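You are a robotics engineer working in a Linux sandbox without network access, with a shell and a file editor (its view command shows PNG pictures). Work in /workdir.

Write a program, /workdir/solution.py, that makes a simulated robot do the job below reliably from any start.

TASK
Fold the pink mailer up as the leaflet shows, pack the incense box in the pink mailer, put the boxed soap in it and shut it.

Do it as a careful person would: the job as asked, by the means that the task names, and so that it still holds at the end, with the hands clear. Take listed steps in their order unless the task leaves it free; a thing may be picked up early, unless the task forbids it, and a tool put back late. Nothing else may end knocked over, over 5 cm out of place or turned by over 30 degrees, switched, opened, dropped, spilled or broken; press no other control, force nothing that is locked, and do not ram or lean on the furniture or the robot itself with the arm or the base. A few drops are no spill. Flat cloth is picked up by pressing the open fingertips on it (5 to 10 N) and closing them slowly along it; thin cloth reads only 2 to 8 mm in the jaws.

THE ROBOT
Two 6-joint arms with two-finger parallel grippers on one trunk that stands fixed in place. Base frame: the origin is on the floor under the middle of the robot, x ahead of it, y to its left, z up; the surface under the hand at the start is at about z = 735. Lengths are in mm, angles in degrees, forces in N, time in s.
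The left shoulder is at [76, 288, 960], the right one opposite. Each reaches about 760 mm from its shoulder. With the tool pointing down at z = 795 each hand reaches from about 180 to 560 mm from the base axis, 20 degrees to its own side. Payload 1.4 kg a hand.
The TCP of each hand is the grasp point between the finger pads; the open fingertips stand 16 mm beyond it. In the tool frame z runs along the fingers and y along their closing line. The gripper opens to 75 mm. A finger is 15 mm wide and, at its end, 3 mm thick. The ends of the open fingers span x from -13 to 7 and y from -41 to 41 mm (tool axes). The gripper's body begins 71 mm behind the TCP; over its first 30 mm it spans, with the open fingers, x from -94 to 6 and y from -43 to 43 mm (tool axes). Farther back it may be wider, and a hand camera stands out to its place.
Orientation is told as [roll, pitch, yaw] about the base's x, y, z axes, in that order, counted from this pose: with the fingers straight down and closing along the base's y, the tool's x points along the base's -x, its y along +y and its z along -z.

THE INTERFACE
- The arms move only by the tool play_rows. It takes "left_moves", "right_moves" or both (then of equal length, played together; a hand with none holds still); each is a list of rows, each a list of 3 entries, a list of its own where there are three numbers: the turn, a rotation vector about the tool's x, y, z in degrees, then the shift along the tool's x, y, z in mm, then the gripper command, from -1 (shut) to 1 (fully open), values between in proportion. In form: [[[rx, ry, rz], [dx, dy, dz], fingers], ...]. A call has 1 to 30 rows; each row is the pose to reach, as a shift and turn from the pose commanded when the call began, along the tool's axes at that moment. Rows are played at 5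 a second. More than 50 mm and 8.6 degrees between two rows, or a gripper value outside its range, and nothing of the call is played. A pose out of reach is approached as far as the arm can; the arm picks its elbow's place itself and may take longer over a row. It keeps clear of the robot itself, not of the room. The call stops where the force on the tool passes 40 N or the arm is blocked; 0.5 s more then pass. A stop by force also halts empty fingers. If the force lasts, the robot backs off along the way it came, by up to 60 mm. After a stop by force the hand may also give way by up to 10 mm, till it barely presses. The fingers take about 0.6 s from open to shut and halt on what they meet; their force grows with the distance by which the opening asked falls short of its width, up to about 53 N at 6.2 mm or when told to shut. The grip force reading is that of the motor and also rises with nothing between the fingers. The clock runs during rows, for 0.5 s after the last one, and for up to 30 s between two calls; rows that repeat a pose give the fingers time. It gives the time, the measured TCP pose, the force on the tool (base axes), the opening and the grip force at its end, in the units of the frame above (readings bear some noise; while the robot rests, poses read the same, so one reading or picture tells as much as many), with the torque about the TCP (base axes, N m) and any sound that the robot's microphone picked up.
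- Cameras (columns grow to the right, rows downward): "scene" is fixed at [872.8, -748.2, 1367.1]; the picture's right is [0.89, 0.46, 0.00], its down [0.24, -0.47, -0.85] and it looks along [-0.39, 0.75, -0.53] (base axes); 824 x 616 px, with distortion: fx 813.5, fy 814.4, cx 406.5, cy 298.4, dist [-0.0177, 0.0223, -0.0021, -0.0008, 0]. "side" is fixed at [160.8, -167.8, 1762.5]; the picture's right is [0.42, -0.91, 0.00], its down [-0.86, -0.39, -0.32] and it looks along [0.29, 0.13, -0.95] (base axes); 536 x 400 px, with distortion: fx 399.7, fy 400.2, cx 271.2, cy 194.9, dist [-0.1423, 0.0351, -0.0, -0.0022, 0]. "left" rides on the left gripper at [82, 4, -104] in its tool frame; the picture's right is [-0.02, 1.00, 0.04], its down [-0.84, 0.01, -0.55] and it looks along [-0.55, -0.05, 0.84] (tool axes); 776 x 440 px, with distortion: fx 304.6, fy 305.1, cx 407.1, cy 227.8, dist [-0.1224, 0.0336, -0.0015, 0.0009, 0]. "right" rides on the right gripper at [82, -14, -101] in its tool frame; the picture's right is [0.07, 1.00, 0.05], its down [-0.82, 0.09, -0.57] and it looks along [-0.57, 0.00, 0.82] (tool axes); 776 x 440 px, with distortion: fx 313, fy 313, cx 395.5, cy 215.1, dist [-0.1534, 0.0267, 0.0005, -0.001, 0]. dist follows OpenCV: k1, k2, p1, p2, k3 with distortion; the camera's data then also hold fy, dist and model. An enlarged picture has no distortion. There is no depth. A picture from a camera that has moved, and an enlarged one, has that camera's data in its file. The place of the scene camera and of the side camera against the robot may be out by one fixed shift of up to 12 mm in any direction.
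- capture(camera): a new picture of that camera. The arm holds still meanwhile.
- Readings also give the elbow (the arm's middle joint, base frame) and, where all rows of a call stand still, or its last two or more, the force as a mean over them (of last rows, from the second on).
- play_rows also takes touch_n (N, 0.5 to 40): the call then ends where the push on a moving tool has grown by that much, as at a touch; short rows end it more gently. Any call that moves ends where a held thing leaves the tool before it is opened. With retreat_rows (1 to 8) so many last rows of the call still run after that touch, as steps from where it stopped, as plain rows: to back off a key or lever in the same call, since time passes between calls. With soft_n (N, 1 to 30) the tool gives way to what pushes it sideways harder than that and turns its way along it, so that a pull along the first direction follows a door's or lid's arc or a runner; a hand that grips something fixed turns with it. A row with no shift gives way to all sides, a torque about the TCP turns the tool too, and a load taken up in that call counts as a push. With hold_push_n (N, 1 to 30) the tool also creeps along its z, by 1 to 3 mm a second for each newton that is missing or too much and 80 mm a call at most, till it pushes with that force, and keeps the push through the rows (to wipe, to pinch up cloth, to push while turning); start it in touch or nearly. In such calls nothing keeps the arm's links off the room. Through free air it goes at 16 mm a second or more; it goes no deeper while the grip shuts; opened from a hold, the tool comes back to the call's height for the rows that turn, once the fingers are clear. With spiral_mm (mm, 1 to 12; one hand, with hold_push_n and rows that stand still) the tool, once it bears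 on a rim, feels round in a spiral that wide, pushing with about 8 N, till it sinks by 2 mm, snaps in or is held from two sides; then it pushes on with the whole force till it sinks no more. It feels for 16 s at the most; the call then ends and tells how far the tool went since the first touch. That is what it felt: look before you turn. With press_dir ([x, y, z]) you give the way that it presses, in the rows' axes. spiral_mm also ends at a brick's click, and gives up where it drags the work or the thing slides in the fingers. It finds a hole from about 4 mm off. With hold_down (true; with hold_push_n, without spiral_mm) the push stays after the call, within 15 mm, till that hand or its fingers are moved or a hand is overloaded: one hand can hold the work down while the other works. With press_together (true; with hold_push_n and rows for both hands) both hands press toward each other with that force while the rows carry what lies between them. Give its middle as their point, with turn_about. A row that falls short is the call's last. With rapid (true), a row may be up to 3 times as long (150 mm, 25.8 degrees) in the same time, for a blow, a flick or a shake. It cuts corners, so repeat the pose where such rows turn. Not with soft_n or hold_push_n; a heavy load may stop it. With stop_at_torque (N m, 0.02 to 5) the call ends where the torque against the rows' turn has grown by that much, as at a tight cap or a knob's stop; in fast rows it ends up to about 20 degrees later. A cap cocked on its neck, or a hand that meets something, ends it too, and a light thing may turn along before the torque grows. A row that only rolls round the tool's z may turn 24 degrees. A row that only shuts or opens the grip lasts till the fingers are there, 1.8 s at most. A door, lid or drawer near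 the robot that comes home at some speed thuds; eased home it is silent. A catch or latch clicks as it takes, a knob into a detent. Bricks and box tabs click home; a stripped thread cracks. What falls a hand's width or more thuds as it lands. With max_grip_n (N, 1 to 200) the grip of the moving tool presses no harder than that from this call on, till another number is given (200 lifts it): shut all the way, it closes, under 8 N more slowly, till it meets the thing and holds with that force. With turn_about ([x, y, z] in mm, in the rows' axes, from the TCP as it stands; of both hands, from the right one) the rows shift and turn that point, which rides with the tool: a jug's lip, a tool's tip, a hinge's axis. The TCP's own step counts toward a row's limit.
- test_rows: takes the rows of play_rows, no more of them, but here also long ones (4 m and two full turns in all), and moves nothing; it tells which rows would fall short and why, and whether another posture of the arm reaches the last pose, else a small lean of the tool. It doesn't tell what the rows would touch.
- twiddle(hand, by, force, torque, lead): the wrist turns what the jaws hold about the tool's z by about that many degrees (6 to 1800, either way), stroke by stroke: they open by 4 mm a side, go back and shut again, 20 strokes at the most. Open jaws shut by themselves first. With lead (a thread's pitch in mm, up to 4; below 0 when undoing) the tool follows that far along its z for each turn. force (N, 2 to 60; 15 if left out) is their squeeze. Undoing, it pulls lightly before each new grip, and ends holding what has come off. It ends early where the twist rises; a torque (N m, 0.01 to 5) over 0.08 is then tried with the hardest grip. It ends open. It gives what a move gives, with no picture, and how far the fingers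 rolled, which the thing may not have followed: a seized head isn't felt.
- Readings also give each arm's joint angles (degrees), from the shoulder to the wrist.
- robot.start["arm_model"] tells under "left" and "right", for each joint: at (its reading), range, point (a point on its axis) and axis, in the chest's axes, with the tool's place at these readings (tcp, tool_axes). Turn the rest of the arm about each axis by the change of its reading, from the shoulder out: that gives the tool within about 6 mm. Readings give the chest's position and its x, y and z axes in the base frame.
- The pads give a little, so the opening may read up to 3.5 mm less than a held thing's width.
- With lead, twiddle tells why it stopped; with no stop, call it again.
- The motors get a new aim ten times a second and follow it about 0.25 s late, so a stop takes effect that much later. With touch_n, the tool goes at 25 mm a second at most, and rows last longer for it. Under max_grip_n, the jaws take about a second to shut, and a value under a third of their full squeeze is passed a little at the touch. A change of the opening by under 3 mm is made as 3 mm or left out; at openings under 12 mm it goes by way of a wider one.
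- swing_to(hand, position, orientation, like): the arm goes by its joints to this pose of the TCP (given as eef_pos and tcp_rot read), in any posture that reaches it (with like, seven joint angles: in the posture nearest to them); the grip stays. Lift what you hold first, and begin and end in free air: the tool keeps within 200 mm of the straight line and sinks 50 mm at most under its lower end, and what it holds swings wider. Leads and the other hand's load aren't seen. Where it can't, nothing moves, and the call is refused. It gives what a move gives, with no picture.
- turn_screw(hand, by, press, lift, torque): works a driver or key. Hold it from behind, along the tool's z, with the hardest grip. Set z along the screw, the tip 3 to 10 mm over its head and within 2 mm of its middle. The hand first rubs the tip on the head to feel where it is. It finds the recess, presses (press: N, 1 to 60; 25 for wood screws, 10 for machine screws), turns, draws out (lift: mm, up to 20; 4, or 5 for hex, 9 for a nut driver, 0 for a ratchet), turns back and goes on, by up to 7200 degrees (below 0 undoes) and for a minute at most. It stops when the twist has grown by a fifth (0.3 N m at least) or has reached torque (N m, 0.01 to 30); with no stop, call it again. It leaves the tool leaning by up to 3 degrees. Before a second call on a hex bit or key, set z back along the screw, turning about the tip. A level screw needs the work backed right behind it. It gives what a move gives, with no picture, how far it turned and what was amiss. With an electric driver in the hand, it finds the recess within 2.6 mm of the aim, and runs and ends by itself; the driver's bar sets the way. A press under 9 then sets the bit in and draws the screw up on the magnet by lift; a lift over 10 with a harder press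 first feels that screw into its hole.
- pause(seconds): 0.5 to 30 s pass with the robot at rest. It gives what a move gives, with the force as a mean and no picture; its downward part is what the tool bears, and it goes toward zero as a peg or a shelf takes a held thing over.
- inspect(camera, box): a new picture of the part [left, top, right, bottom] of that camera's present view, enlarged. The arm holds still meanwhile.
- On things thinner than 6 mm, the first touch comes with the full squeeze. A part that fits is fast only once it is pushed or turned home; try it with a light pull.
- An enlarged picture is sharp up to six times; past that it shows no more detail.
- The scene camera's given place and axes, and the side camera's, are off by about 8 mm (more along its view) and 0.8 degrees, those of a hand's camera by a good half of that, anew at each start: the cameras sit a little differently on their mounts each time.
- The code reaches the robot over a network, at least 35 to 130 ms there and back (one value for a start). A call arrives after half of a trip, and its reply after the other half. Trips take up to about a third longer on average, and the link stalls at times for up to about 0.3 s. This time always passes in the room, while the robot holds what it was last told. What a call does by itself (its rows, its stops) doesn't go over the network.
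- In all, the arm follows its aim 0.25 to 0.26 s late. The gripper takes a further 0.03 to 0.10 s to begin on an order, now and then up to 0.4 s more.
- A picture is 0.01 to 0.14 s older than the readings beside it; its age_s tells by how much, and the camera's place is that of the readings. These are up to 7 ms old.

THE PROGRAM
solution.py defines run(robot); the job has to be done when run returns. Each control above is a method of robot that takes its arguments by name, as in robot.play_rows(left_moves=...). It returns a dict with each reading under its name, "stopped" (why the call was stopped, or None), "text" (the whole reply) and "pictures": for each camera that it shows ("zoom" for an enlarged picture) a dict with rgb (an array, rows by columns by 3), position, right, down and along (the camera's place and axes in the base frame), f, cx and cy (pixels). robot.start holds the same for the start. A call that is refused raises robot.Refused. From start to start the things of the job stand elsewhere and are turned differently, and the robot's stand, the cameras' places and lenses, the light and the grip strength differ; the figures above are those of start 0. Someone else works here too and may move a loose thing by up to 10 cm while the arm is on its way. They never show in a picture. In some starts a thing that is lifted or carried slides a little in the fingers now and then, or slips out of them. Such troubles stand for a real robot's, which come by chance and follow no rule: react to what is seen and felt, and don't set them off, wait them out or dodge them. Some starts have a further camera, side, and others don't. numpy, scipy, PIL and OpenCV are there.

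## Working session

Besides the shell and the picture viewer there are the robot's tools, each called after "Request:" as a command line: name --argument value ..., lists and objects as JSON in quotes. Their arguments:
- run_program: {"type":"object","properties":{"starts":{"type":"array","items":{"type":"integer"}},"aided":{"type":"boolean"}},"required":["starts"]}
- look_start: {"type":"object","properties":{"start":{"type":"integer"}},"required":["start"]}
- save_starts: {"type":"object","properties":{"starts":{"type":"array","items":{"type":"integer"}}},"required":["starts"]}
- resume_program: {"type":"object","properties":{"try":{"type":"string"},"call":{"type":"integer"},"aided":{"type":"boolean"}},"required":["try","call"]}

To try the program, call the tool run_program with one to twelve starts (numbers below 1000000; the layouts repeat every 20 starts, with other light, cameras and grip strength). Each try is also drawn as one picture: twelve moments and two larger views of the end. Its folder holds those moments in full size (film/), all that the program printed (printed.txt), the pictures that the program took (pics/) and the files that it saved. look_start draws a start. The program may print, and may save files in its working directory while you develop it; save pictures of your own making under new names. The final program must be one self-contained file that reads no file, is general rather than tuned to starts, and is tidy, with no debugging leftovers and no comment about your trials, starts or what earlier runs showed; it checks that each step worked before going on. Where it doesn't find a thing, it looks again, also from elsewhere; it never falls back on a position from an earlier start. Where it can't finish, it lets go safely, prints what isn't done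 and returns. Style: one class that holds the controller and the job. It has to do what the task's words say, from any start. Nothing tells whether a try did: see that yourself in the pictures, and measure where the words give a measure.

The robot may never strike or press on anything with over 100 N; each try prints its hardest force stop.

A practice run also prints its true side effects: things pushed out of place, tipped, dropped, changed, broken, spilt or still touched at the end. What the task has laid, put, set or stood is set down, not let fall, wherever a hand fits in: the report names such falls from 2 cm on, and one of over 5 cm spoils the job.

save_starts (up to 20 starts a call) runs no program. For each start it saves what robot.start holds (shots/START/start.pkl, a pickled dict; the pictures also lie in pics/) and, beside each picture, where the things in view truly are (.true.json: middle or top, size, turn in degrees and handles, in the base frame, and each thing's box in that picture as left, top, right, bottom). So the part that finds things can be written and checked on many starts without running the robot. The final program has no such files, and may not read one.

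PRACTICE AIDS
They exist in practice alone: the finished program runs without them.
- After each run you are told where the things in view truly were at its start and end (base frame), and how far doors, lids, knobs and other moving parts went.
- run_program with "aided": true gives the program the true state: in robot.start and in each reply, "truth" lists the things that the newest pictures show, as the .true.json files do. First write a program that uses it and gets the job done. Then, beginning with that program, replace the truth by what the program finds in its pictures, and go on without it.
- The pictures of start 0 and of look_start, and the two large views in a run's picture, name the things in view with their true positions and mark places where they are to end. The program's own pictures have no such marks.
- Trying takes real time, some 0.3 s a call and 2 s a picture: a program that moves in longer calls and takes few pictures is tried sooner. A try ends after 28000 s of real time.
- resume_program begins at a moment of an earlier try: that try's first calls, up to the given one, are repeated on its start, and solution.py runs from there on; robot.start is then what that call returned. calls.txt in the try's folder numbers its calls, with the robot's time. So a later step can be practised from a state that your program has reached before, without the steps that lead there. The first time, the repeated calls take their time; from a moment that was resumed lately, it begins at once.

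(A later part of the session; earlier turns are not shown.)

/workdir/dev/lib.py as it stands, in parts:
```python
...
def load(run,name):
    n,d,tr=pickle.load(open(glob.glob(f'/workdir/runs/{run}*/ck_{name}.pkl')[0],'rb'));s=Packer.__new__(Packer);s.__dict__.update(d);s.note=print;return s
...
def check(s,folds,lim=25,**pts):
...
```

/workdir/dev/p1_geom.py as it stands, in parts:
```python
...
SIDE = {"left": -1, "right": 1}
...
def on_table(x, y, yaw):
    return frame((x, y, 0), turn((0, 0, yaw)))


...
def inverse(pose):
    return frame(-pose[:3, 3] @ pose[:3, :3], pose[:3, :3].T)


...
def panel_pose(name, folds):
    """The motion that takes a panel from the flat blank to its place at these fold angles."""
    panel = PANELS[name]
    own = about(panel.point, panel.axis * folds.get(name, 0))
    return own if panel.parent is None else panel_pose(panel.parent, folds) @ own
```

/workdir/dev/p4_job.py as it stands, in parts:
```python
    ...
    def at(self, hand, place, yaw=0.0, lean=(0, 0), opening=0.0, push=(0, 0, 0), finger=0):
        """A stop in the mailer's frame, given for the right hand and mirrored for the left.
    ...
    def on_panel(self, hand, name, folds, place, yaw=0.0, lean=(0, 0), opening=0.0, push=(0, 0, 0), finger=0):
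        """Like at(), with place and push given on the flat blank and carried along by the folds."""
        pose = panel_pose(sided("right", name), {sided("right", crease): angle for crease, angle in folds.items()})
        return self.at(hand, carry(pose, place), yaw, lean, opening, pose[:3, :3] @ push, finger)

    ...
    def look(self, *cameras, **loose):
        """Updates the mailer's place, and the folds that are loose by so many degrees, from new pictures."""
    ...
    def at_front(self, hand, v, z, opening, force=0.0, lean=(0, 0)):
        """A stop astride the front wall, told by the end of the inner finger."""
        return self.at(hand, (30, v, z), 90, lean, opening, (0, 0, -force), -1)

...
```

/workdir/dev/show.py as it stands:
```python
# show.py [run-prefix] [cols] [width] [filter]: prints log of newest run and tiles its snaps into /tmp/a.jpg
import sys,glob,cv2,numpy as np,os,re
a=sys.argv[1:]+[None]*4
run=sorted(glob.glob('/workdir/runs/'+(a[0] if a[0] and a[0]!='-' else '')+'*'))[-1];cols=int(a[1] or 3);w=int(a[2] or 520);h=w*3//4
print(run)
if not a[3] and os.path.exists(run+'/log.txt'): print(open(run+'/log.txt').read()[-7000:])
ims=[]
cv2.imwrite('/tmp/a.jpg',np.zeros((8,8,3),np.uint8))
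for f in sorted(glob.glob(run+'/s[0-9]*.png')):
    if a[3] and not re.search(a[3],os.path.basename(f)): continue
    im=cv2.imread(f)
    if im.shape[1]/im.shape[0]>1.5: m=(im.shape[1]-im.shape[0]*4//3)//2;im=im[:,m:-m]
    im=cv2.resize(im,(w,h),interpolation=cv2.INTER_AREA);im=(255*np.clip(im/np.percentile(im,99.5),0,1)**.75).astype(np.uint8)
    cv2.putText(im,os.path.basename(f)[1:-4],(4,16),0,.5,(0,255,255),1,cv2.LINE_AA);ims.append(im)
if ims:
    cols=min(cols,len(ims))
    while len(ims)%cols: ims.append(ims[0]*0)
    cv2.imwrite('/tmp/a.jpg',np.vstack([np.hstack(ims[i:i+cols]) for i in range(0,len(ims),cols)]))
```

Request:
resume_program --try "051_start14" --call 403 --aided true

```text
start 14: the program ran to its end; ended at 693 s after 49 calls; force stops 0; side effects: none; picture: runs/052_start14/film.png
truly, at the start (base frame, mm): pink mailer middle [419.0, -46.0, 745.0], turned -113.0 degrees; incense box middle [421.0, 310.0, 753.0], turned -90.0 degrees; pink mailer inside top [422.0, -47.0, 747.0], turned -113.0 degrees; boxed soap middle [439.0, -341.0, 754.0], turned -99.0 degrees; pink mailer left front ear middle [383.0, 96.0, 745.0], turned to -0.0 degrees (shut 90.0, open 0.0); pink mailer front wall middle [336.0, -10.0, 745.0], turned to 0.0 degrees (shut 90.0, open 0.0); pink mailer left outer wall middle [468.0, 69.0, 745.0], turned to -0.0 degrees (shut 90.0, open 0.0); pink mailer left wall top middle [482.0, 101.0, 745.0], turned to 0.0 degrees (shut 90.0, open 0.0); pink mailer left inner wall middle [496.0, 133.0, 745.0], turned to 0.0 degrees (shut 90.0, open 0.0); pink mailer right front ear middle [291.0, -117.0, 745.0], turned to -0.0 degrees (shut 90.0, open 0.0); pink mailer left back ear middle [547.0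, 26.0, 745.0], turned to 0.0 degrees (shut 90.0, open 0.0); pink mailer back wall middle [502.0, -82.0, 745.0], turned to -0.0 degrees (shut 90.0, open 0.0); pink mailer right outer wall middle [369.0, -160.0, 745.0], turned to -0.0 degrees (shut 90.0, open 0.0); pressing board middle [466.0, 69.0, 638.0], turned -89.0 degrees; pink mailer right wall top middle [355.0, -192.0, 745.0], turned to 0.0 degrees (shut 90.0, open 0.0); pink mailer right back ear middle [454.0, -188.0, 745.0], turned to 0.0 degrees (shut 90.0, open 0.0)
truly, at the end (base frame, mm): pink mailer middle [427.0, 6.0, 745.0], turned -91.0 degrees; incense box middle [431.0, 297.0, 753.0], turned -92.0 degrees; pink mailer inside top [431.0, 6.0, 747.0], turned -91.0 degrees; boxed soap middle [439.0, -341.0, 754.0], turned -99.0 degrees; pink mailer right lid wing middle [481.0, -100.0, 866.0], turned to -1.4 degrees (shut 90.0, open 0.0); pink mailer right wall top middle [425.0, -84.0, 808.0], turned to 85.2 degrees (shut 90.0, open 0.0); pink mailer left lid wing middle [484.0, 110.0, 866.0], turned to 0.0 degrees (shut 90.0, open 0.0); pink mailer left wall top middle [429.0, 96.0, 809.0], turned to 83.3 degrees (shut 90.0, open 0.0); pink mailer right outer wall middle [425.0, -87.0, 777.0], turned to 89.6 degrees (shut 90.0, open 0.0); pink mailer right inner wall middle [425.0, -80.0, 778.0], turned to 94.1 degrees (shut 90.0, open 0.0); pink mailer left outer wall middle [429.0, 100.0, 777.0], turned to 89.6 degrees (shut 90.0, open 0.0); pink mailer left inner wall middle [429.0, 92.0, 778.0], turned to 96.0 degrees (shut 90.0, open 0.0); pink mailer right back ear middle [459.0, -85.0, 776.0], turned to 89.5 degrees (shut 90.0, open 0.0); pink mailer left back ear middle [462.0, 96.0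, 776.0], turned to 89.5 degrees (shut 90.0, open 0.0); pink mailer lid middle [482.0, 5.0, 865.0], turned to 5.7 degrees (shut 90.0, open 0.0); pink mailer tuck flap middle [475.0, 5.0, 950.0], turned to 0.4 degrees (shut 90.0, open 0.0)
truly, parts that move: pink mailer left front ear turns from 90 (shut) to 0 (open) degrees: -0 at the start, -0 to 91.3 on the way, 89.5 at the end; pink mailer front wall turns from 90 (shut) to 0 (open) degrees: 0 at the start, 0 to 89 on the way, 89 at the end; pink mailer left outer wall turns from 90 (shut) to 0 (open) degrees: -0 at the start, -0 to 90.4 on the way, 89.6 at the end; pink mailer left wall top turns from 90 (shut) to 0 (open) degrees: 0 at the start, 0 to 98.8 on the way, 83.3 at the end; pink mailer left inner wall turns from 90 (shut) to 0 (open) degrees: 0 at the start, 0 to 104.3 on the way, 96 at the end; pink mailer right front ear turns from 90 (shut) to 0 (open) degrees: -0 at the start, -0 to 96.1 on the way, 89.5 at the end; pink mailer left back ear turns from 90 (shut) to 0 (open) degrees: 0 at the start, 0 to 91.2 on the way, 89.5 at the end; pink mailer back wall turns from 90 (shut) to 0 (open) degrees: -0 at the start, -0 to 89.7 on the way, 89 at the end
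```

```bash
cd /workdir && python3 dev/show.py - 3 520 | grep -v '^a[0-9]' | cut -c1-200 | tail -32
```

```text
/workdir/runs/052_start14
look 273 {'x': 414.5, 'y': 3.3, 'yaw': -90.9, 'front': 88.0, 'back': 87.9, 'lid': 8.1}
one [426, 6, 745] y-91 t0 F:88 B:90 lid:5 tuck:1? Lfe:82? Lbe:82? Rfe:90 Rbe:90 Ro:90 Rt:85 Ri:95 Rw:-1 | L -227.7,-32.5,123.7 e -1.6,0.3,-1.3 F -0,-3,-1 w0.0 g20 | R 92.5,10.1,10.2 e -1.2,1.2,1.2 F 0
== mark one call 414 t 643.4
tilted [427, 5, 755] y-91 t6 | L -238.8,-19.2,14.8 e 6.2,0.8,8.2 F -1,-1,10 w0.0 g21 | R 93.6,10.4,10.5 e 2.4,1.4,1.2 F -2,-1,1 w8.8 g32
down [427, 5, 745] y-91 t0 Lo:8 Lt:4 Li:3 | L -214.4,-10.8,9.1 e -3.1,9.2,7.9 F -2,-2,8 w0.0 g20 | R 91.9,8.6,8.2 e 2.1,-0.4,1.2 F 1,-1,9 w8.6 g32
(18, 9, 8) Lo:11 Lt:7 Li:6 | L -211.7,-9.7,27.4 e -11.7,10.3,-18.6 F -2,2,-1 w0.0 g20
(40, 6, 6) Lo:26 Lt:13 Li:12 | L -186.3,-3.0,64.8 e -10.9,8.8,-17.0 F -2,1,-2 w0.0 g21
(65, 6, 6) Lfe:86 Lbe:87 Lo:58 Lt:8 Li:6 | L -143.6,18.2,96.9 e -9.8,9.6,-12.1 F -1,1,-0 w0.0 g20
(89, 7, 7) Lfe:89 Lbe:89 Lo:87 | L -95.0,34.3,107.8 e -10.1,9.3,-8.0 F -1,-0,-0 w0.0 g21
== mark up call 429 t 664.7
(91, 20, 16) Lo:90 Lt:18 Li:13 | L -101.4,38.2,83.0 e -13.3,13.2,-4.4 F -2,-0,1 w64.0 g0
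(91, 46, 15) Lt:48 | L -87.5,38.5,72.9 e -11.8,13.5,-1.3 F -1,0,4 w67.2 g0
d0 Lt:97 Li:11 | L -85.2,31.8,45.0 e -14.7,6.8,-12.6 F -0,-1,2 w64.3 g0
d15 Lt:99 Li:19 | L -81.8,33.0,40.8 e -12.2,8.0,-8.4 F -1,-1,4 w57.3 g0
d35 Li:32 | L -80.7,34.6,34.7 e -8.6,9.6,-3.3 F -0,-1,3 w48.5 g1
d55 Li:46 | L -80.7,35.4,30.0 e -3.2,10.4,-0.9 F 1,-0,2 w37.2 g0
low Lo:89 Li:53 | L -76.2,25.9,17.8 e 1.8,0.9,1.8 F 1,-0,2 w37.2 g0
squeezed B:89 Lt:76 Li:104 | L -89.3,24.2,17.2 e 0.7,-0.8,-0.8 F 3,-0,2 w8.6 g40
  ! 441 play_rows {'heard': 'click, click'}
eased [427, 6, 745] y-91 t0 Lt:83 Li:97 | L -89.4,23.8,14.8 e -1.4,-1.2,-0.2 F 0,-1,4 w8.6 g38
opened Li:96 | L -92.0,22.7,14.9 e -3.0,-2.3,-3.1 F 1,0,1 w29.6 g0
look 294 {'x': 433.3, 'y': 5.0, 'yaw': -90.4, 'front': 77.5, 'back': 99.3, 'lid': 3.3}
two! F:89? B:89? lid:6 Lfe:90 Lbe:90 Lo:90 Lt:83 Li:96 Rfe:90? Rbe:90 Ro:90 Rt:85 Ri:94 Rw:-1 | L -234.9,-59.7,122.8 e -6.5,-12.7,-2.2 F -0,-2,-0 w0.0 g9 | R 234.7,-52.6,124.0 e 3.1,-1.9,-1.0 F 1,-2,-
== mark locked call 452 t 692.2
real time 132 calls 452
```

View /tmp/a.jpg

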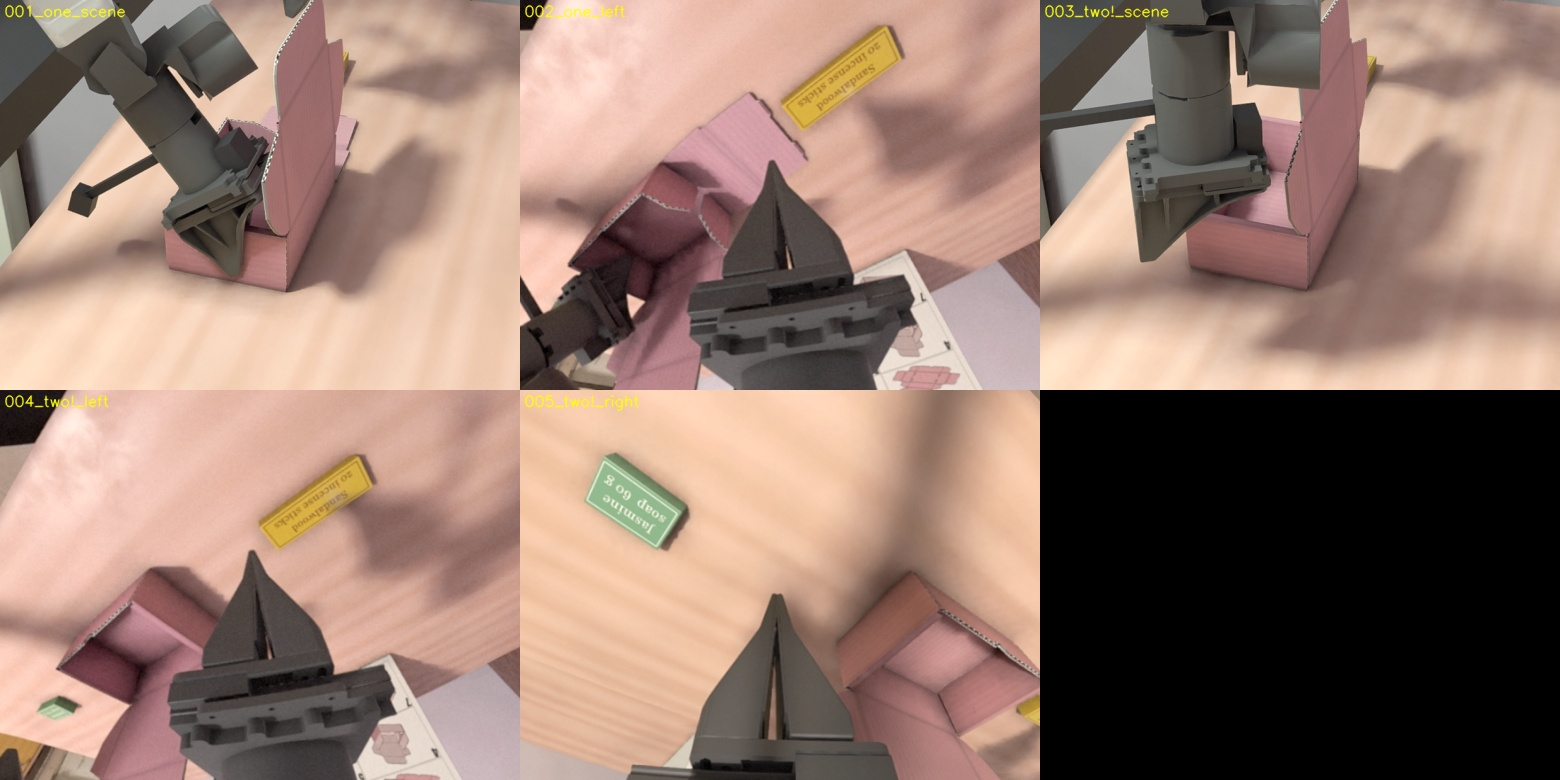

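```bash
cd /workdir
python3 - <<'E'
exec(open('/workdir/dev/lib.py').read())
s=load('052','locked');s.mailer=on_table(414,3,-91);f=dict(s.folds,front=89,lid=0,back=89);print(s.arms['right'].model.range.T)
cut=lambda t:t[t.index('R q'):]
L=s.at_front('left',-57,28,0,0,(36,0))
for w,ln in((0,0),(60,-8),(110,-17),(155,-17)):
    print('wing',w,cut(check(s,dict(f,**{'right wing':w,'left wing':90}),15,left=L,right=s.on_panel('right','wing',dict(back=89,wing=w),(124,170,-3),-90,(38,ln)))))
f.update({'right wing':90,'left wing':90})
print(check(s,f,25,left=L))
L=s.at('left',(90,-35,67),0,(30,-15));print(check(s,dict(f,lid=40),20,left=L))
for lean in (45,60):
  for t in (0,40,80):
    p=s.on_panel('right','tuck',dict(back=90),(48,262,1.5),90,(lean,0));M=s.mailer@panel_pose('tuck',dict(back=90,tuck=t))@inverse(s.mailer@panel_pose('tuck',dict(back=90)));p.pose=M@p.pose
    print('tuck',lean,t,cut(check(s,dict(f,tuck=t),15,left=L,right=p)))
for l,t in((0,45),(18,80),(50,105),(70,106)):
    print('shut',l,t,cut(check(s,dict(f,tuck=t,lid=l),15,left=L,right=s.on_panel('right','tuck',dict(back=89,lid=l,tuck=t),(-30,267,-2.6),90,(30,np.interp(l,(0,50),(0,-25)))))))
E
```

```text
[[-148.  -88.    2.  -88.    2. -118.]
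 [ 173.  118.  175.   88.  178.  118.]]
wing 0 R q[ 5 40 90 44 52 98] | right wing 1 f-
wing 60 R q[  8  29 110  25  53 102] | right wing 1 f-
wing 110 R q[ 14  24 120   7  57 109] | right wing 1 f+
wing 155 R q[ 17  29 114   7  58 112] | right wing 4 f-
L q[ 32  30 117  11  59 -54] | table 24 f+ | floor 23 f+ | front 0 f- | tuck 24 wrist | left front ear 22 f+ | left wing 21 body | left outer 24 f- | left top 18 f+ | left inner 18 f+
L q[ 19  22 122   9  67  25] | front 19 f- | left front ear 4 f+ | left wing 11 f- | left outer 4 f- | left top 2 f+ | left inner 3 f+
tuck 45 0 R q[ 21  34  70  54  48 -59] | tuck 1 f-
tuck 45 40 R q[ 28   7 123  -6  66 -64] | tuck 1 f-
tuck 45 80 R q[ 35  23 150 -78  80 -82] | tuck 1 f+
tuck 60 0 R q[ 16  30  84  38  33 -57] | tuck 1 f-
tuck 60 40 R q[ 21  10 127 -17  46 -65] | tuck 1 f-
tuck 60 80 R q[ 25  26 148 -81  55 -83] | tuck 1 f-
shut 0 45 R q[ 35  51  35  73  65 -49] | tuck 2 f-
shut 18 80 R q[ 41  29  81  41  72 -45] | tuck 1 f-
shut 50 105 R q[ 50  19 114   6  87 -43] | tuck 2 f- | ARMS 43 body/f+
shut 70 106 R q[ 51  23 119  -3  88 -42] | front 12 f- | lid 10 f- | tuck 3 f- | ARMS 31 body/f-
```

```bash
cd /workdir; wc -l dev/*.py; cat dev/p1_geom.py
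```

```text
   25 dev/base0.py
    9 dev/build.py
   41 dev/cal0.py
   41 dev/cal1.py
   28 dev/cal2.py
   11 dev/cam.py
   66 dev/dry.py
    5 dev/e.py
   59 dev/fit0.py
   77 dev/harness.py
   25 dev/lib.py
  208 dev/p1_geom.py
  192 dev/p2_vision.py
  290 dev/p3_ctrl.py
  264 dev/p4_job.py
   34 dev/shapes.py
   18 dev/show.py
 1393 total
"""Folds the pink mailer, packs the incense box and the soap, and shuts the lid.

Lengths are in mm, angles in degrees. The table frame is the base frame, levelled, with z = 0
on the table top. The mailer's frame has its origin under the middle of its floor, u to its
right and v towards the lid. A hand's pose is a 4 x 4 matrix at the ends of its fingers.
"""
import re
from types import SimpleNamespace

import cv2
import numpy as np
from scipy.ndimage import gaussian_filter1d
from scipy.spatial.transform import Rotation

HANDS = ("left", "right")
SIDE = {"left": -1, "right": 1}
OTHER = {"left": "right", "right": "left"}


# ---------------------------------------------------------------- rigid motions

def turn(vector):
    """The rotation matrix of a rotation vector."""
    return cv2.Rodrigues(np.radians(np.asarray(vector, float)))[0]


def turn_vector(matrix):
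    return Rotation.from_matrix(matrix[:3, :3]).as_rotvec(degrees=True)


def frame(position=(0, 0, 0), axes=np.eye(3)):
    pose = np.eye(4)
    pose[:3, :3], pose[:3, 3] = axes, position
    return pose


def about(point, vector):
    """The motion that turns by a rotation vector about a point."""
    axes = turn(vector)
    return frame(point - axes @ point, axes)


def on_table(x, y, yaw):
    return frame((x, y, 0), turn((0, 0, yaw)))


def heading(pose):
    return np.degrees(np.arctan2(pose[1, 0], pose[0, 0]))


def inverse(pose):
    return frame(-pose[:3, 3] @ pose[:3, :3], pose[:3, :3].T)


def carry(pose, points):
    return np.asarray(points, float) @ pose[:3, :3].T + pose[:3, 3]


def difference(goal, pose):
    """The shift and the turn that lead from pose to goal."""
    return np.r_[goal[:3, 3] - pose[:3, 3], turn_vector(goal[:3, :3] @ pose[:3, :3].T)]


def nudged(pose, step):
    return frame(pose[:3, 3] + step[:3], turn(step[3:]) @ pose[:3, :3])


def sin(angle):
    return np.sin(np.radians(angle))


def cos(angle):
    return np.cos(np.radians(angle))


def wrapped(angle, period=360):
    return (angle + period / 2) % period - period / 2


def solve(residuals, start, spread, scale, rounds=3, centre=None):
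    """Robust Gauss-Newton fit, with a prior of the given spread round centre."""
    x = np.array(start, float)
    centre = x.copy() if centre is None else centre
    prior = np.asarray(spread, float) ** -2.0
    for _ in range(rounds):
        r = residuals(x)
        slope = np.array([(residuals(x + 0.01 * e) - r) / 0.01 for e in np.eye(len(x))]).T
        step = np.zeros(len(x))
        for width in (4, 2, 1, 1):
            weighted = slope.T / (1 + ((r + slope @ step) / (scale * width)) ** 2)
            step = -np.linalg.solve(weighted @ slope + np.diag(prior),
                                    weighted @ r + prior * (x - centre))
        x += step
    return x


# ---------------------------------------------------------------- the arms

JOINTS = [0, 1, 3, 4, 5, 6]
DOWN = np.diag([-1.0, 1.0, -1.0])
FINGER_END = frame((0, 0, 14.5))
OPENING = 75.0
FRICTION_LAG = np.array([0.19, 0.35, 0.25, 0.25, 0.25, 0.23])
STIFFNESS = np.radians([80.0, 80.0, 80.0, 10.0, 10.0, 10.0])
GIVE = np.array([0.1, 0.08, 0.05, 0.3, 0.3, 0.3])


def chain(model, angles):
    """The TCP's pose in the chest's frame, with each joint's axis and a point on it."""
    axes, shift = np.eye(3), np.zeros(3)
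    directions, points = np.empty((6, 3)), np.empty((6, 3))
    for j in range(6):
        directions[j], points[j] = axes @ model.axis[j], axes @ model.point[j] + shift
        axes = axes @ turn(model.axis[j] * (angles[j] - model.at[j]))
        shift = points[j] - axes @ model.point[j]
    return frame(shift, axes) @ model.tool, directions, points


def jacobian(point, directions, points):
    """Shift of a point and turn of the tool for each degree of each joint."""
    return np.r_[np.radians(np.cross(directions, point - points)).T, directions.T]


def weight_torques(tool, directions, points):
    """A rough figure of the torque (N m) that the arm's own weight puts on each joint."""
    centres = np.array([points[0], (points[1] + points[2]) / 2, (points[2] + points[3]) / 2,
                        points[4], points[5], carry(tool, (-44, 0, -90))])
    weights = 9.81e-3 * np.array([0, 1.3, 1.0, 0.45, 0.35, 0.7])[:, None]
    moment = (np.cumsum((weights * centres)[::-1], 0) - np.cumsum(weights[::-1], 0) * points[::-1])[::-1]
    return directions[:, 1] * moment[:, 0] - directions[:, 0] * moment[:, 1]


# ---------------------------------------------------------------- the mailer

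CARD = 3.0
YIELD = 20.0
BLANK_EDGES = [
    [(12, -121.7), (90, -121.7)],
    [(92, -120), (120, -118), (145.3, -104.3), (145.3, -66)],
    [(147, -60.7), (156, -60.7)],
    [(158, -56.8), (224.5, -53.5), (224.5, -43)],
    [(224.5, -19), (224.5, 19)],
    [(224.5, 43), (224.5, 53.5), (158, 56.8)],
    [(156, 60.7), (147, 60.7)],
    [(145.3, 66), (145.3, 104.3), (120, 118), (92, 120)],
    [(90, 125.6), (100, 130), (113, 140.7), (126, 156), (136.1, 173), (136.1, 211), (83, 229.8)],
    [(77.6, 238), (77.6, 271), (75, 281), (67, 290), (56, 292.7), (0, 292.7)],
]
SLOT_EDGES = [[(84.9, v), (84.9, v + 24.5), (89.3, v + 24.5), (89.3, v), (84.9, v)] for v in (-43.5, 19)]


def along(lines, gap):
    """Points along lines that run anticlockwise round the card, with outward normals."""
    points, normals = [], []
    for line in lines:
        for a, b in zip(np.array(line[:-1], float), np.array(line[1:], float)):
            length = np.linalg.norm(b - a)
            count = max(1, int(length / gap))
            for t in (np.arange(count) + 0.5) / count:
                points.append([*(a + t * (b - a)), CARD])
                normals.append([(b[1] - a[1]) / length, (a[0] - b[0]) / length, 0])
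    return np.array(points), np.array(normals)


def edge_points(lines, gap=3.0):
    """Like along(), for the right half's edges and their mirror images."""
    return [np.r_[half, half * (-1, 1, 1)] for half in along(lines, gap)]


def panel_table():
    """For each panel: its parent, a point and the axis of its crease, and its outline when flat."""
    def both(half):
        return half + [(-u, v) for u, v in half[::-1]]

    panels = {"floor": (None, (0, 59), (-1, 0), both([(93.3, -59), (93.3, 59)])),
              "front": ("floor", (0, -59), (-1, 0), both([(90, -121.7), (90, -59)])),
              "back": ("floor", (0, 59), (1, 0), both([(90, 59), (90, 122)])),
              "lid": ("back", (0, 122), (1, 0), both([(82.3, 122), (82.3, 236.8)])),
              "tuck": ("lid", (0, 236.8), (1, 0), both([(77.6, 236.8), (77.6, 271), (75, 281), (67, 290), (56, 292.7)]))}
    ear = [(90, 61.5), (145.3, 61.5), (145.3, 104.3), (120, 118), (90, 120)]
    wing = [(82.3, 124), (90, 125.6), (100, 130), (113, 140.7), (126, 156), (136.1, 173), (136.1, 211), (82.3, 230)]
    for hand, s in SIDE.items():
        for name, parent, outline in [
                ("front ear", "front", [(u, -v) for u, v in ear[::-1]]), ("back ear", "back", ear), ("wing", "lid", wing),
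                ("outer", "floor", [(93.3, -60.7), (156.2, -60.7), (156.2, 60.7), (93.3, 60.7)]),
                ("top", hand + " outer", [(156.2, -57), (163, -57), (163, 57), (156.2, 57)]),
                ("inner", hand + " top", [(163, -56.6), (224.5, -53.5), (224.5, 53.5), (163, 56.6)])]:
            panels[f"{hand} {name}"] = (parent, (s * outline[0][0], 0), (0, -s), [(s * u, v) for u, v in outline[::s]])
    return {name: SimpleNamespace(parent=parent, point=np.array([*point, CARD / 2]), axis=np.array([*axis, 0.0]),
                                  outline=np.c_[outline, np.full(len(outline), CARD / 2)],
                                  rim=along([outline + outline[:1]], 3.0))
            for name, (parent, point, axis, outline) in panels.items()}


PANELS = panel_table()


def sided(hand, name):
    return name if name in PANELS else f"{hand} {name}"


def panel_pose(name, folds):
    """The motion that takes a panel from the flat blank to its place at these fold angles."""
    panel = PANELS[name]
    own = about(panel.point, panel.axis * folds.get(name, 0))
    return own if panel.parent is None else panel_pose(panel.parent, folds) @ own
```

```bash
cd /workdir; cat dev/p3_ctrl.py
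```

```text
# ---------------------------------------------------------------- the job

def hand_pose(position, yaw=0.0, lean=(0.0, 0.0)):
    """Fingers down at a position, the gripper's nose towards yaw, its body leaning by (x, y)."""
    forward, aside, _ = np.array([*lean, 0]) @ turn((0, 0, yaw))
    return frame(position, turn((0, 0, yaw)) @ turn((-aside, 0, 0)) @ turn((0, forward, 0)) @ DOWN)


def stop(pose, opening=None, push=(0, 0, 0), offset=0.0):
    """A point of a hand's way: pose, opening, and the force to press with, offset along the jaws."""
    return SimpleNamespace(pose=pose, opening=opening, push=np.array(push, float), offset=offset)


class Interrupted(Exception):
    """A move ended early."""


class Packer:
    """Controls the two arms and does the job."""

    def __init__(self, robot):
        self.robot = robot
        self.reading = robot.start
        self.chest = frame(robot.start["chest position"])
        self.levelling = np.array([0.0, -0.75, 0.0])
        self.arms = {hand: self.new_arm(hand) for hand in HANDS}
        self.fixed = {name: frame((0, 0, -735)) @ told_pose(picture)
                      for name, picture in robot.start["pictures"].items() if name not in HANDS}
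        self.lenses = dict(robot.start["pictures"])
        self.mailer, self.folds, self.clicks = None, {}, 0
        for hand in HANDS:
            self.adopt_reading(hand)

    # ------------------------------------------------------------ where the arms are

    def new_arm(self, hand):
        told = self.reading["arm_model"][hand]
        model = SimpleNamespace(tool=frame(told["tcp"], Rotation.from_matrix(np.transpose(told["tool_axes"])).as_matrix()),
                                **{key: np.array(told[key], float)[JOINTS] for key in ("at", "range", "point", "axis")})
        camera = inverse(self.read_tcp(hand) @ FINGER_END) @ told_pose(self.reading["pictures"][hand])
        return SimpleNamespace(model=model, camera=camera, offsets=np.zeros(6), give=GIVE, trim=np.zeros(6),
                               way=np.zeros(6), opening=OPENING, push=np.zeros(3))

    def read_tcp(self, hand):
        axes = Rotation.from_euler("xyz", self.reading[hand + "_tcp_rot"], degrees=True).as_matrix()
        return frame(self.reading[hand + "_eef_pos"], axes @ DOWN)

    def read_angles(self, hand):
        """The joints' angles, sharpened by the finer position reading, less the first joint's play."""
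        arm = self.arms[hand]
        angles = np.array(self.reading[hand + "_joint angles"])[JOINTS]
        tool, directions, points = chain(arm.model, angles)
        miss = difference(inverse(self.chest) @ self.read_tcp(hand), tool)[:3]
        angles += np.linalg.lstsq(jacobian(tool[:3, 3], directions, points)[:3], miss, rcond=None)[0]
        angles[0] -= 0.13 * arm.way[0]
        return angles

    def true_chain(self, hand, angles):
        """The hand's true pose in the table frame at these angles, and its Jacobian."""
        arm = self.arms[hand]
        sag = arm.give * weight_torques(*chain(arm.model, angles))
        tool, directions, points = chain(arm.model, angles + arm.offsets + sag)
        level = (frame((0, 0, self.levelling[2] - 735)) @ about(np.array([400, 0, 735]), [*self.levelling[:2], 0])
                 @ self.chest)
        pose = level @ tool @ FINGER_END
        return pose, jacobian(pose[:3, 3], directions @ level[:3, :3].T, carry(level, points))

    def where(self, hand):
        return self.true_chain(hand, self.read_angles(hand))[0]

    def angles_for(self, hand, pose, angles):
        """Joint angles for a pose; at a joint's end the hand's turn gives way before its place."""
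        low, high = self.arms[hand].model.range.T + [[2, 2, 16, 3, 3, 2], [-2, -2, -2, -3, -3, -2]]
        weights = np.array([1, 1, 1, 0.4, 0.4, 0.4])
        angles = np.clip(angles, low, high)
        for _ in range(25):
            reached, slope = self.true_chain(hand, angles)
            miss, free = difference(pose, reached) * weights, np.ones(6)
            for _ in range(3):
                usable = slope * weights[:, None] * free
                step = np.linalg.solve(usable.T @ usable + 1e-3 * np.eye(6), usable.T @ miss)
                free[((angles <= low) & (step < 0)) | ((angles >= high) & (step > 0))] = 0
            angles = np.clip(angles + step / max(1, np.abs(step).max() / 10), low, high)
            if np.abs(step).max() < 0.05:
                break
        return angles, slope

    def adopt_reading(self, hand):
        """Takes the hand's present pose for its goal."""
        arm = self.arms[hand]
        arm.angles = self.read_angles(hand)
        arm.command = self.command_for(hand, stop(self.where(hand), arm.opening))

    # ------------------------------------------------------------ moving

    def command_for(self, hand, point):
        """The TCP command that brings the soft, sticky arm to a point of its way."""
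        arm = self.arms[hand]
        angles, slope = self.angles_for(hand, point.pose, arm.angles)
        arm.way = np.clip(arm.way + (angles - arm.angles) / 0.1, -1, 1)
        arm.angles, arm.goal, arm.opening, arm.push = angles, point.pose, point.opening, point.push
        torque = np.cross(point.offset * point.pose[:3, 1], point.push)
        strain = (np.degrees(point.push @ slope[:3]) + torque @ slope[3:]) / 1000 / STIFFNESS
        lag = FRICTION_LAG + [0.13, 0, 0, 0, 0, 0]
        arm.aim = np.clip(angles + arm.trim + lag * arm.way + strain, *(arm.model.range.T + [[0.5], [-0.5]]))
        return self.chest @ chain(arm.model, arm.aim)[0]

    def move(self, speed=30.0, grip=None, **ways):
        """Takes the hands through their stops together, at most speed mm a row; grip limits the squeeze."""
        ways = {hand: way if isinstance(way, list) else [way] for hand, way in ways.items()}
        commands = {hand: [] for hand in ways}
        for k in range(max(map(len, ways.values()))):
            legs = {}
            for hand, way in ways.items():
                arm, end = self.arms[hand], way[min(k, len(way) - 1)]
                legs[hand] = (stop(arm.goal, arm.opening, arm.push), end, difference(end.pose, arm.goal))
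            count = 1 + int(max(max(np.linalg.norm(step[:3]) / speed, np.linalg.norm(step[3:]) / min(7, speed),
                                    (np.linalg.norm(end.push) - np.linalg.norm(begin.push)) / 3)
                                for begin, end, step in legs.values()))
            for hand, (begin, end, step) in legs.items():
                opening = begin.opening if end.opening is None else end.opening
                for t in np.arange(1, count + 1) / count:
                    point = stop(nudged(begin.pose, t * step), begin.opening + t * (opening - begin.opening),
                                 begin.push + t * (end.push - begin.push), end.offset)
                    commands[hand].append((self.command_for(hand, point), point.opening))
        self.play(commands, {"max_grip_n": grip} if grip else {})

    def play(self, commands, options):
        """Plays TCP commands as rows."""
        queue, last = [], {hand: self.arms[hand].command for hand in commands}
        for entries in zip(*commands.values()):
            steps = {hand: difference(pose, last[hand]) for hand, (pose, _) in zip(commands, entries)}
            count = 1 + int(max(max(np.linalg.norm(s[:3]) / 48, np.linalg.norm(s[3:]) / 8) for s in steps.values()))
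            for t in np.arange(1, count + 1) / count:
                queue.append({hand: (nudged(last[hand], t * steps[hand]), opening)
                              for hand, (_, opening) in zip(commands, entries)})
            last = {hand: pose for hand, (pose, _) in queue[-1].items()}
        while queue:
            rows = {hand + "_moves": [] for hand in commands}
            for hand in commands:
                back = inverse(self.arms[hand].command)
                for entry in queue[:20]:
                    self.arms[hand].command, opening = entry[hand]
                    step = back @ self.arms[hand].command
                    rows[hand + "_moves"].append([turn_vector(step).tolist(), step[:3, 3].tolist(),
                                                  float(np.clip(2 * opening / OPENING - 1, -1, 1))])
            self.reading = self.robot.play_rows(**rows, **options)
            self.clicks += (self.reading.get("heard") or "").count("click")
            why = self.reading["stopped"] or ""
            if "left the tool" in why:
                done = int(re.search(r"row (\d+)", why)[1]) - 1
                for hand in commands:
                    self.arms[hand].command = queue[done][hand][0]
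                self.anchor(*HANDS)
                del queue[:done]
            elif why or any("out of reach" in key for key in self.reading):
                for hand in commands:
                    self.adopt_reading(hand)
                self.anchor(*HANDS)
                raise Interrupted
            else:
                del queue[:20]

    def go(self, hand, way, speed=30.0, grip=None):
        self.move(speed, grip, **{hand: way})

    def width(self, hand):
        return self.reading[hand + "_grip_width"]

    def settle(self, *hands, within=0.6, rounds=4):
        """Trims the commands of hands that are in free air till they stand at their goals."""
        for _ in range(rounds):
            ways = {}
            for hand in hands:
                arm = self.arms[hand]
                if np.linalg.norm(difference(arm.goal, self.where(hand))[:3]) > within:
                    short = np.clip(arm.angles - self.read_angles(hand), -2.5, 2.5)
                    short[np.abs(short) < 0.04] = 0
                    arm.trim = np.clip(arm.trim + 0.9 * short, -4, 4)
                    arm.way = np.where(short, np.sign(short), arm.way)
                    ways[hand] = [stop(arm.goal)] * 2
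            if not ways:
                break
            self.move(**ways)

    def parking(self, hand):
        return hand_pose((300, -SIDE[hand] * 330, 200))

    def anchor(self, *hands):
        """Gives the commands anew as absolute poses, since a stop replaces them by the measured poses."""
        for hand in hands:
            arm = self.arms[hand]
            angles = Rotation.from_matrix(arm.command[:3, :3] @ DOWN).as_euler("xyz", degrees=True)
            try:
                self.reading = self.robot.swing_to(hand=hand, position=arm.command[:3, 3].tolist(),
                                                   orientation=angles.tolist())
            except self.robot.Refused as refusal:
                self.note("refused", hand, refusal)
                arm.command = self.chest @ chain(arm.model, self.read_angles(hand) + arm.trim)[0]

    def park(self, *hands):
        self.move(45, **{hand: stop(self.parking(hand)) for hand in hands})

    # ------------------------------------------------------------ calibration on the flat blank

    def capture(self, camera):
        return self.robot.capture(camera=camera)["pictures"][camera]

    def camera_pose(self, camera):
        return self.where(camera) @ self.arms[camera].camera if camera in HANDS else self.fixed[camera]

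    def zoom(self, camera, points):
        """An enlarged picture of some points from a fixed camera, and the turn of its view."""
        lens = self.lenses[camera]
        size = np.array(lens["rgb"].shape[1::-1])
        pixels = project(lens, self.fixed[camera], points)
        half = size * np.clip(np.max(np.ptp(pixels, axis=0) / size), 0.17, 0.98) / 2
        middle = np.clip((pixels.min(0) + pixels.max(0)) / 2, half, size - half)
        box = [int(v) for v in np.r_[middle - half, middle + half]]
        picture = self.robot.inspect(camera=camera, box=box)["pictures"]["zoom"]
        return picture, self.fixed[camera] @ inverse(told_pose(lens)) @ told_pose(picture)

    def find_blank(self):
        """The flat blank's rough place, from every camera that shows it."""
        found = []
        for camera, picture in self.lenses.items():
            pose = self.camera_pose(camera)
            score, place = search_blank(picture, pose)
            found.append((score, place))
        self.mailer = max(found, key=lambda f: f[0])[1]

    def blank_view(self, hand):
        """The hand camera's pose in the blank's frame, with the joint angles and the picture."""
        picture, camera = self.capture(hand), self.camera_pose(hand)
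        seen, agreeing = fit_flat_blank(picture, inverse(self.mailer) @ camera)
        if agreeing < 200:
            seen, agreeing = max((seen, agreeing), fit_flat_blank(picture, inverse(search_blank(picture, camera)[1]) @ camera),
                                 key=lambda fit: fit[1])
        return SimpleNamespace(hand=hand, angles=self.read_angles(hand), camera=seen, good=agreeing > 130, picture=picture,
                               agreeing=agreeing)

    def calibrate(self):
        """Finds the joints' errors, the cameras' places and the table from views of the flat blank."""
        views, apexes = [], {}
        x, y = np.clip(self.mailer[:2, 3], (330, -50), (370, 50))
        for hand in HANDS:
            s = SIDE[hand]
            for dx, out, z, yaw, lean in [(-20, 70, 150, 0, (0, 0)), (20, 120, 70, -40, (-15, 0)),
                                          (-70, 20, 60, -10, (0, 30)), (40, -20, 70, 30, (-25, 20)),
                                          (0, 60, 60, 60, (5, 0)), (30, 150, 80, 100, (0, 25)),
                                          (-60, 90, 60, 50, (-25, 0))]:
                self.go(hand, stop(hand_pose((x + dx, y - s * out, z), s * yaw, (lean[0], -s * lean[1]))), 45)
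                self.settle(hand, within=0, rounds=1)
                views.append(self.blank_view(hand))
            self.go(hand, [stop(frame((0, 0, 80)) @ self.arms[hand].goal), stop(self.parking(hand))], 45)
            light = np.mean([view.picture["rgb"].sum(2) for view in views if view.hand == hand], 0).astype(np.float32)
            guesses = project(self.lenses[hand], FINGER_END @ self.arms[hand].camera, APEXES)
            apexes[hand] = [find_apex(light, guess) for guess in guesses]
        self.note("views", [view.agreeing for view in views], apexes)
        self.fit_arms([view for view in views if view.good], apexes)
        outline = carry(self.mailer, edge_points(BLANK_EDGES, 20)[0] * 1.2)
        for camera, pose in self.fixed.items():
            picture, view = self.zoom(camera, outline)
            seen, agreeing = fit_flat_blank(picture, inverse(search_blank(picture, view)[1]) @ view, (15, 8, 5, 3, 3))
            self.fixed[camera] = self.mailer @ seen @ inverse(view) @ pose
            self.note(camera, agreeing, difference(self.fixed[camera], pose))

    def fit_arms(self, views, apexes):
        cameras = {hand: self.arms[hand].camera for hand in HANDS}

        def misses(x):
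            self.levelling, self.mailer = x[:3], on_table(*x[3:6])
            result = []
            for hand, part in zip(HANDS, x[6:].reshape(2, 18)):
                arm = self.arms[hand]
                arm.offsets, arm.give, arm.camera = part[:6], part[6:12], nudged(cameras[hand], part[12:])
                pixels = project(self.lenses[hand], FINGER_END @ arm.camera, APEXES)
                result += [(pixel - apex) / 0.4 for pixel, apex in zip(pixels, apexes[hand]) if apex is not None]
            for view in views:
                seen = self.mailer @ view.camera @ inverse(self.arms[view.hand].camera)
                result.append(difference(seen, self.true_chain(view.hand, view.angles)[0]) / np.repeat([0.45, 0.12], 3))
            return np.concatenate(result)

        start = np.r_[self.levelling, self.mailer[:2, 3], heading(self.mailer), np.tile(np.r_[[0] * 6, GIVE, [0] * 6], 2)]
        spread = np.r_[0.3, 0.5, 10, 50, 50, 10,
                       np.tile(np.repeat([0.7, 2.0, 0.06, 0.25, 3.5, 0.5], 3), 2)]
        best = solve(misses, start, spread, 30.0, rounds=2)
        best = solve(misses, best, spread, 2.5, rounds=2, centre=start)
        self.note("calibration", np.sqrt(np.mean(misses(best) ** 2)), best.round(2).tolist())
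```

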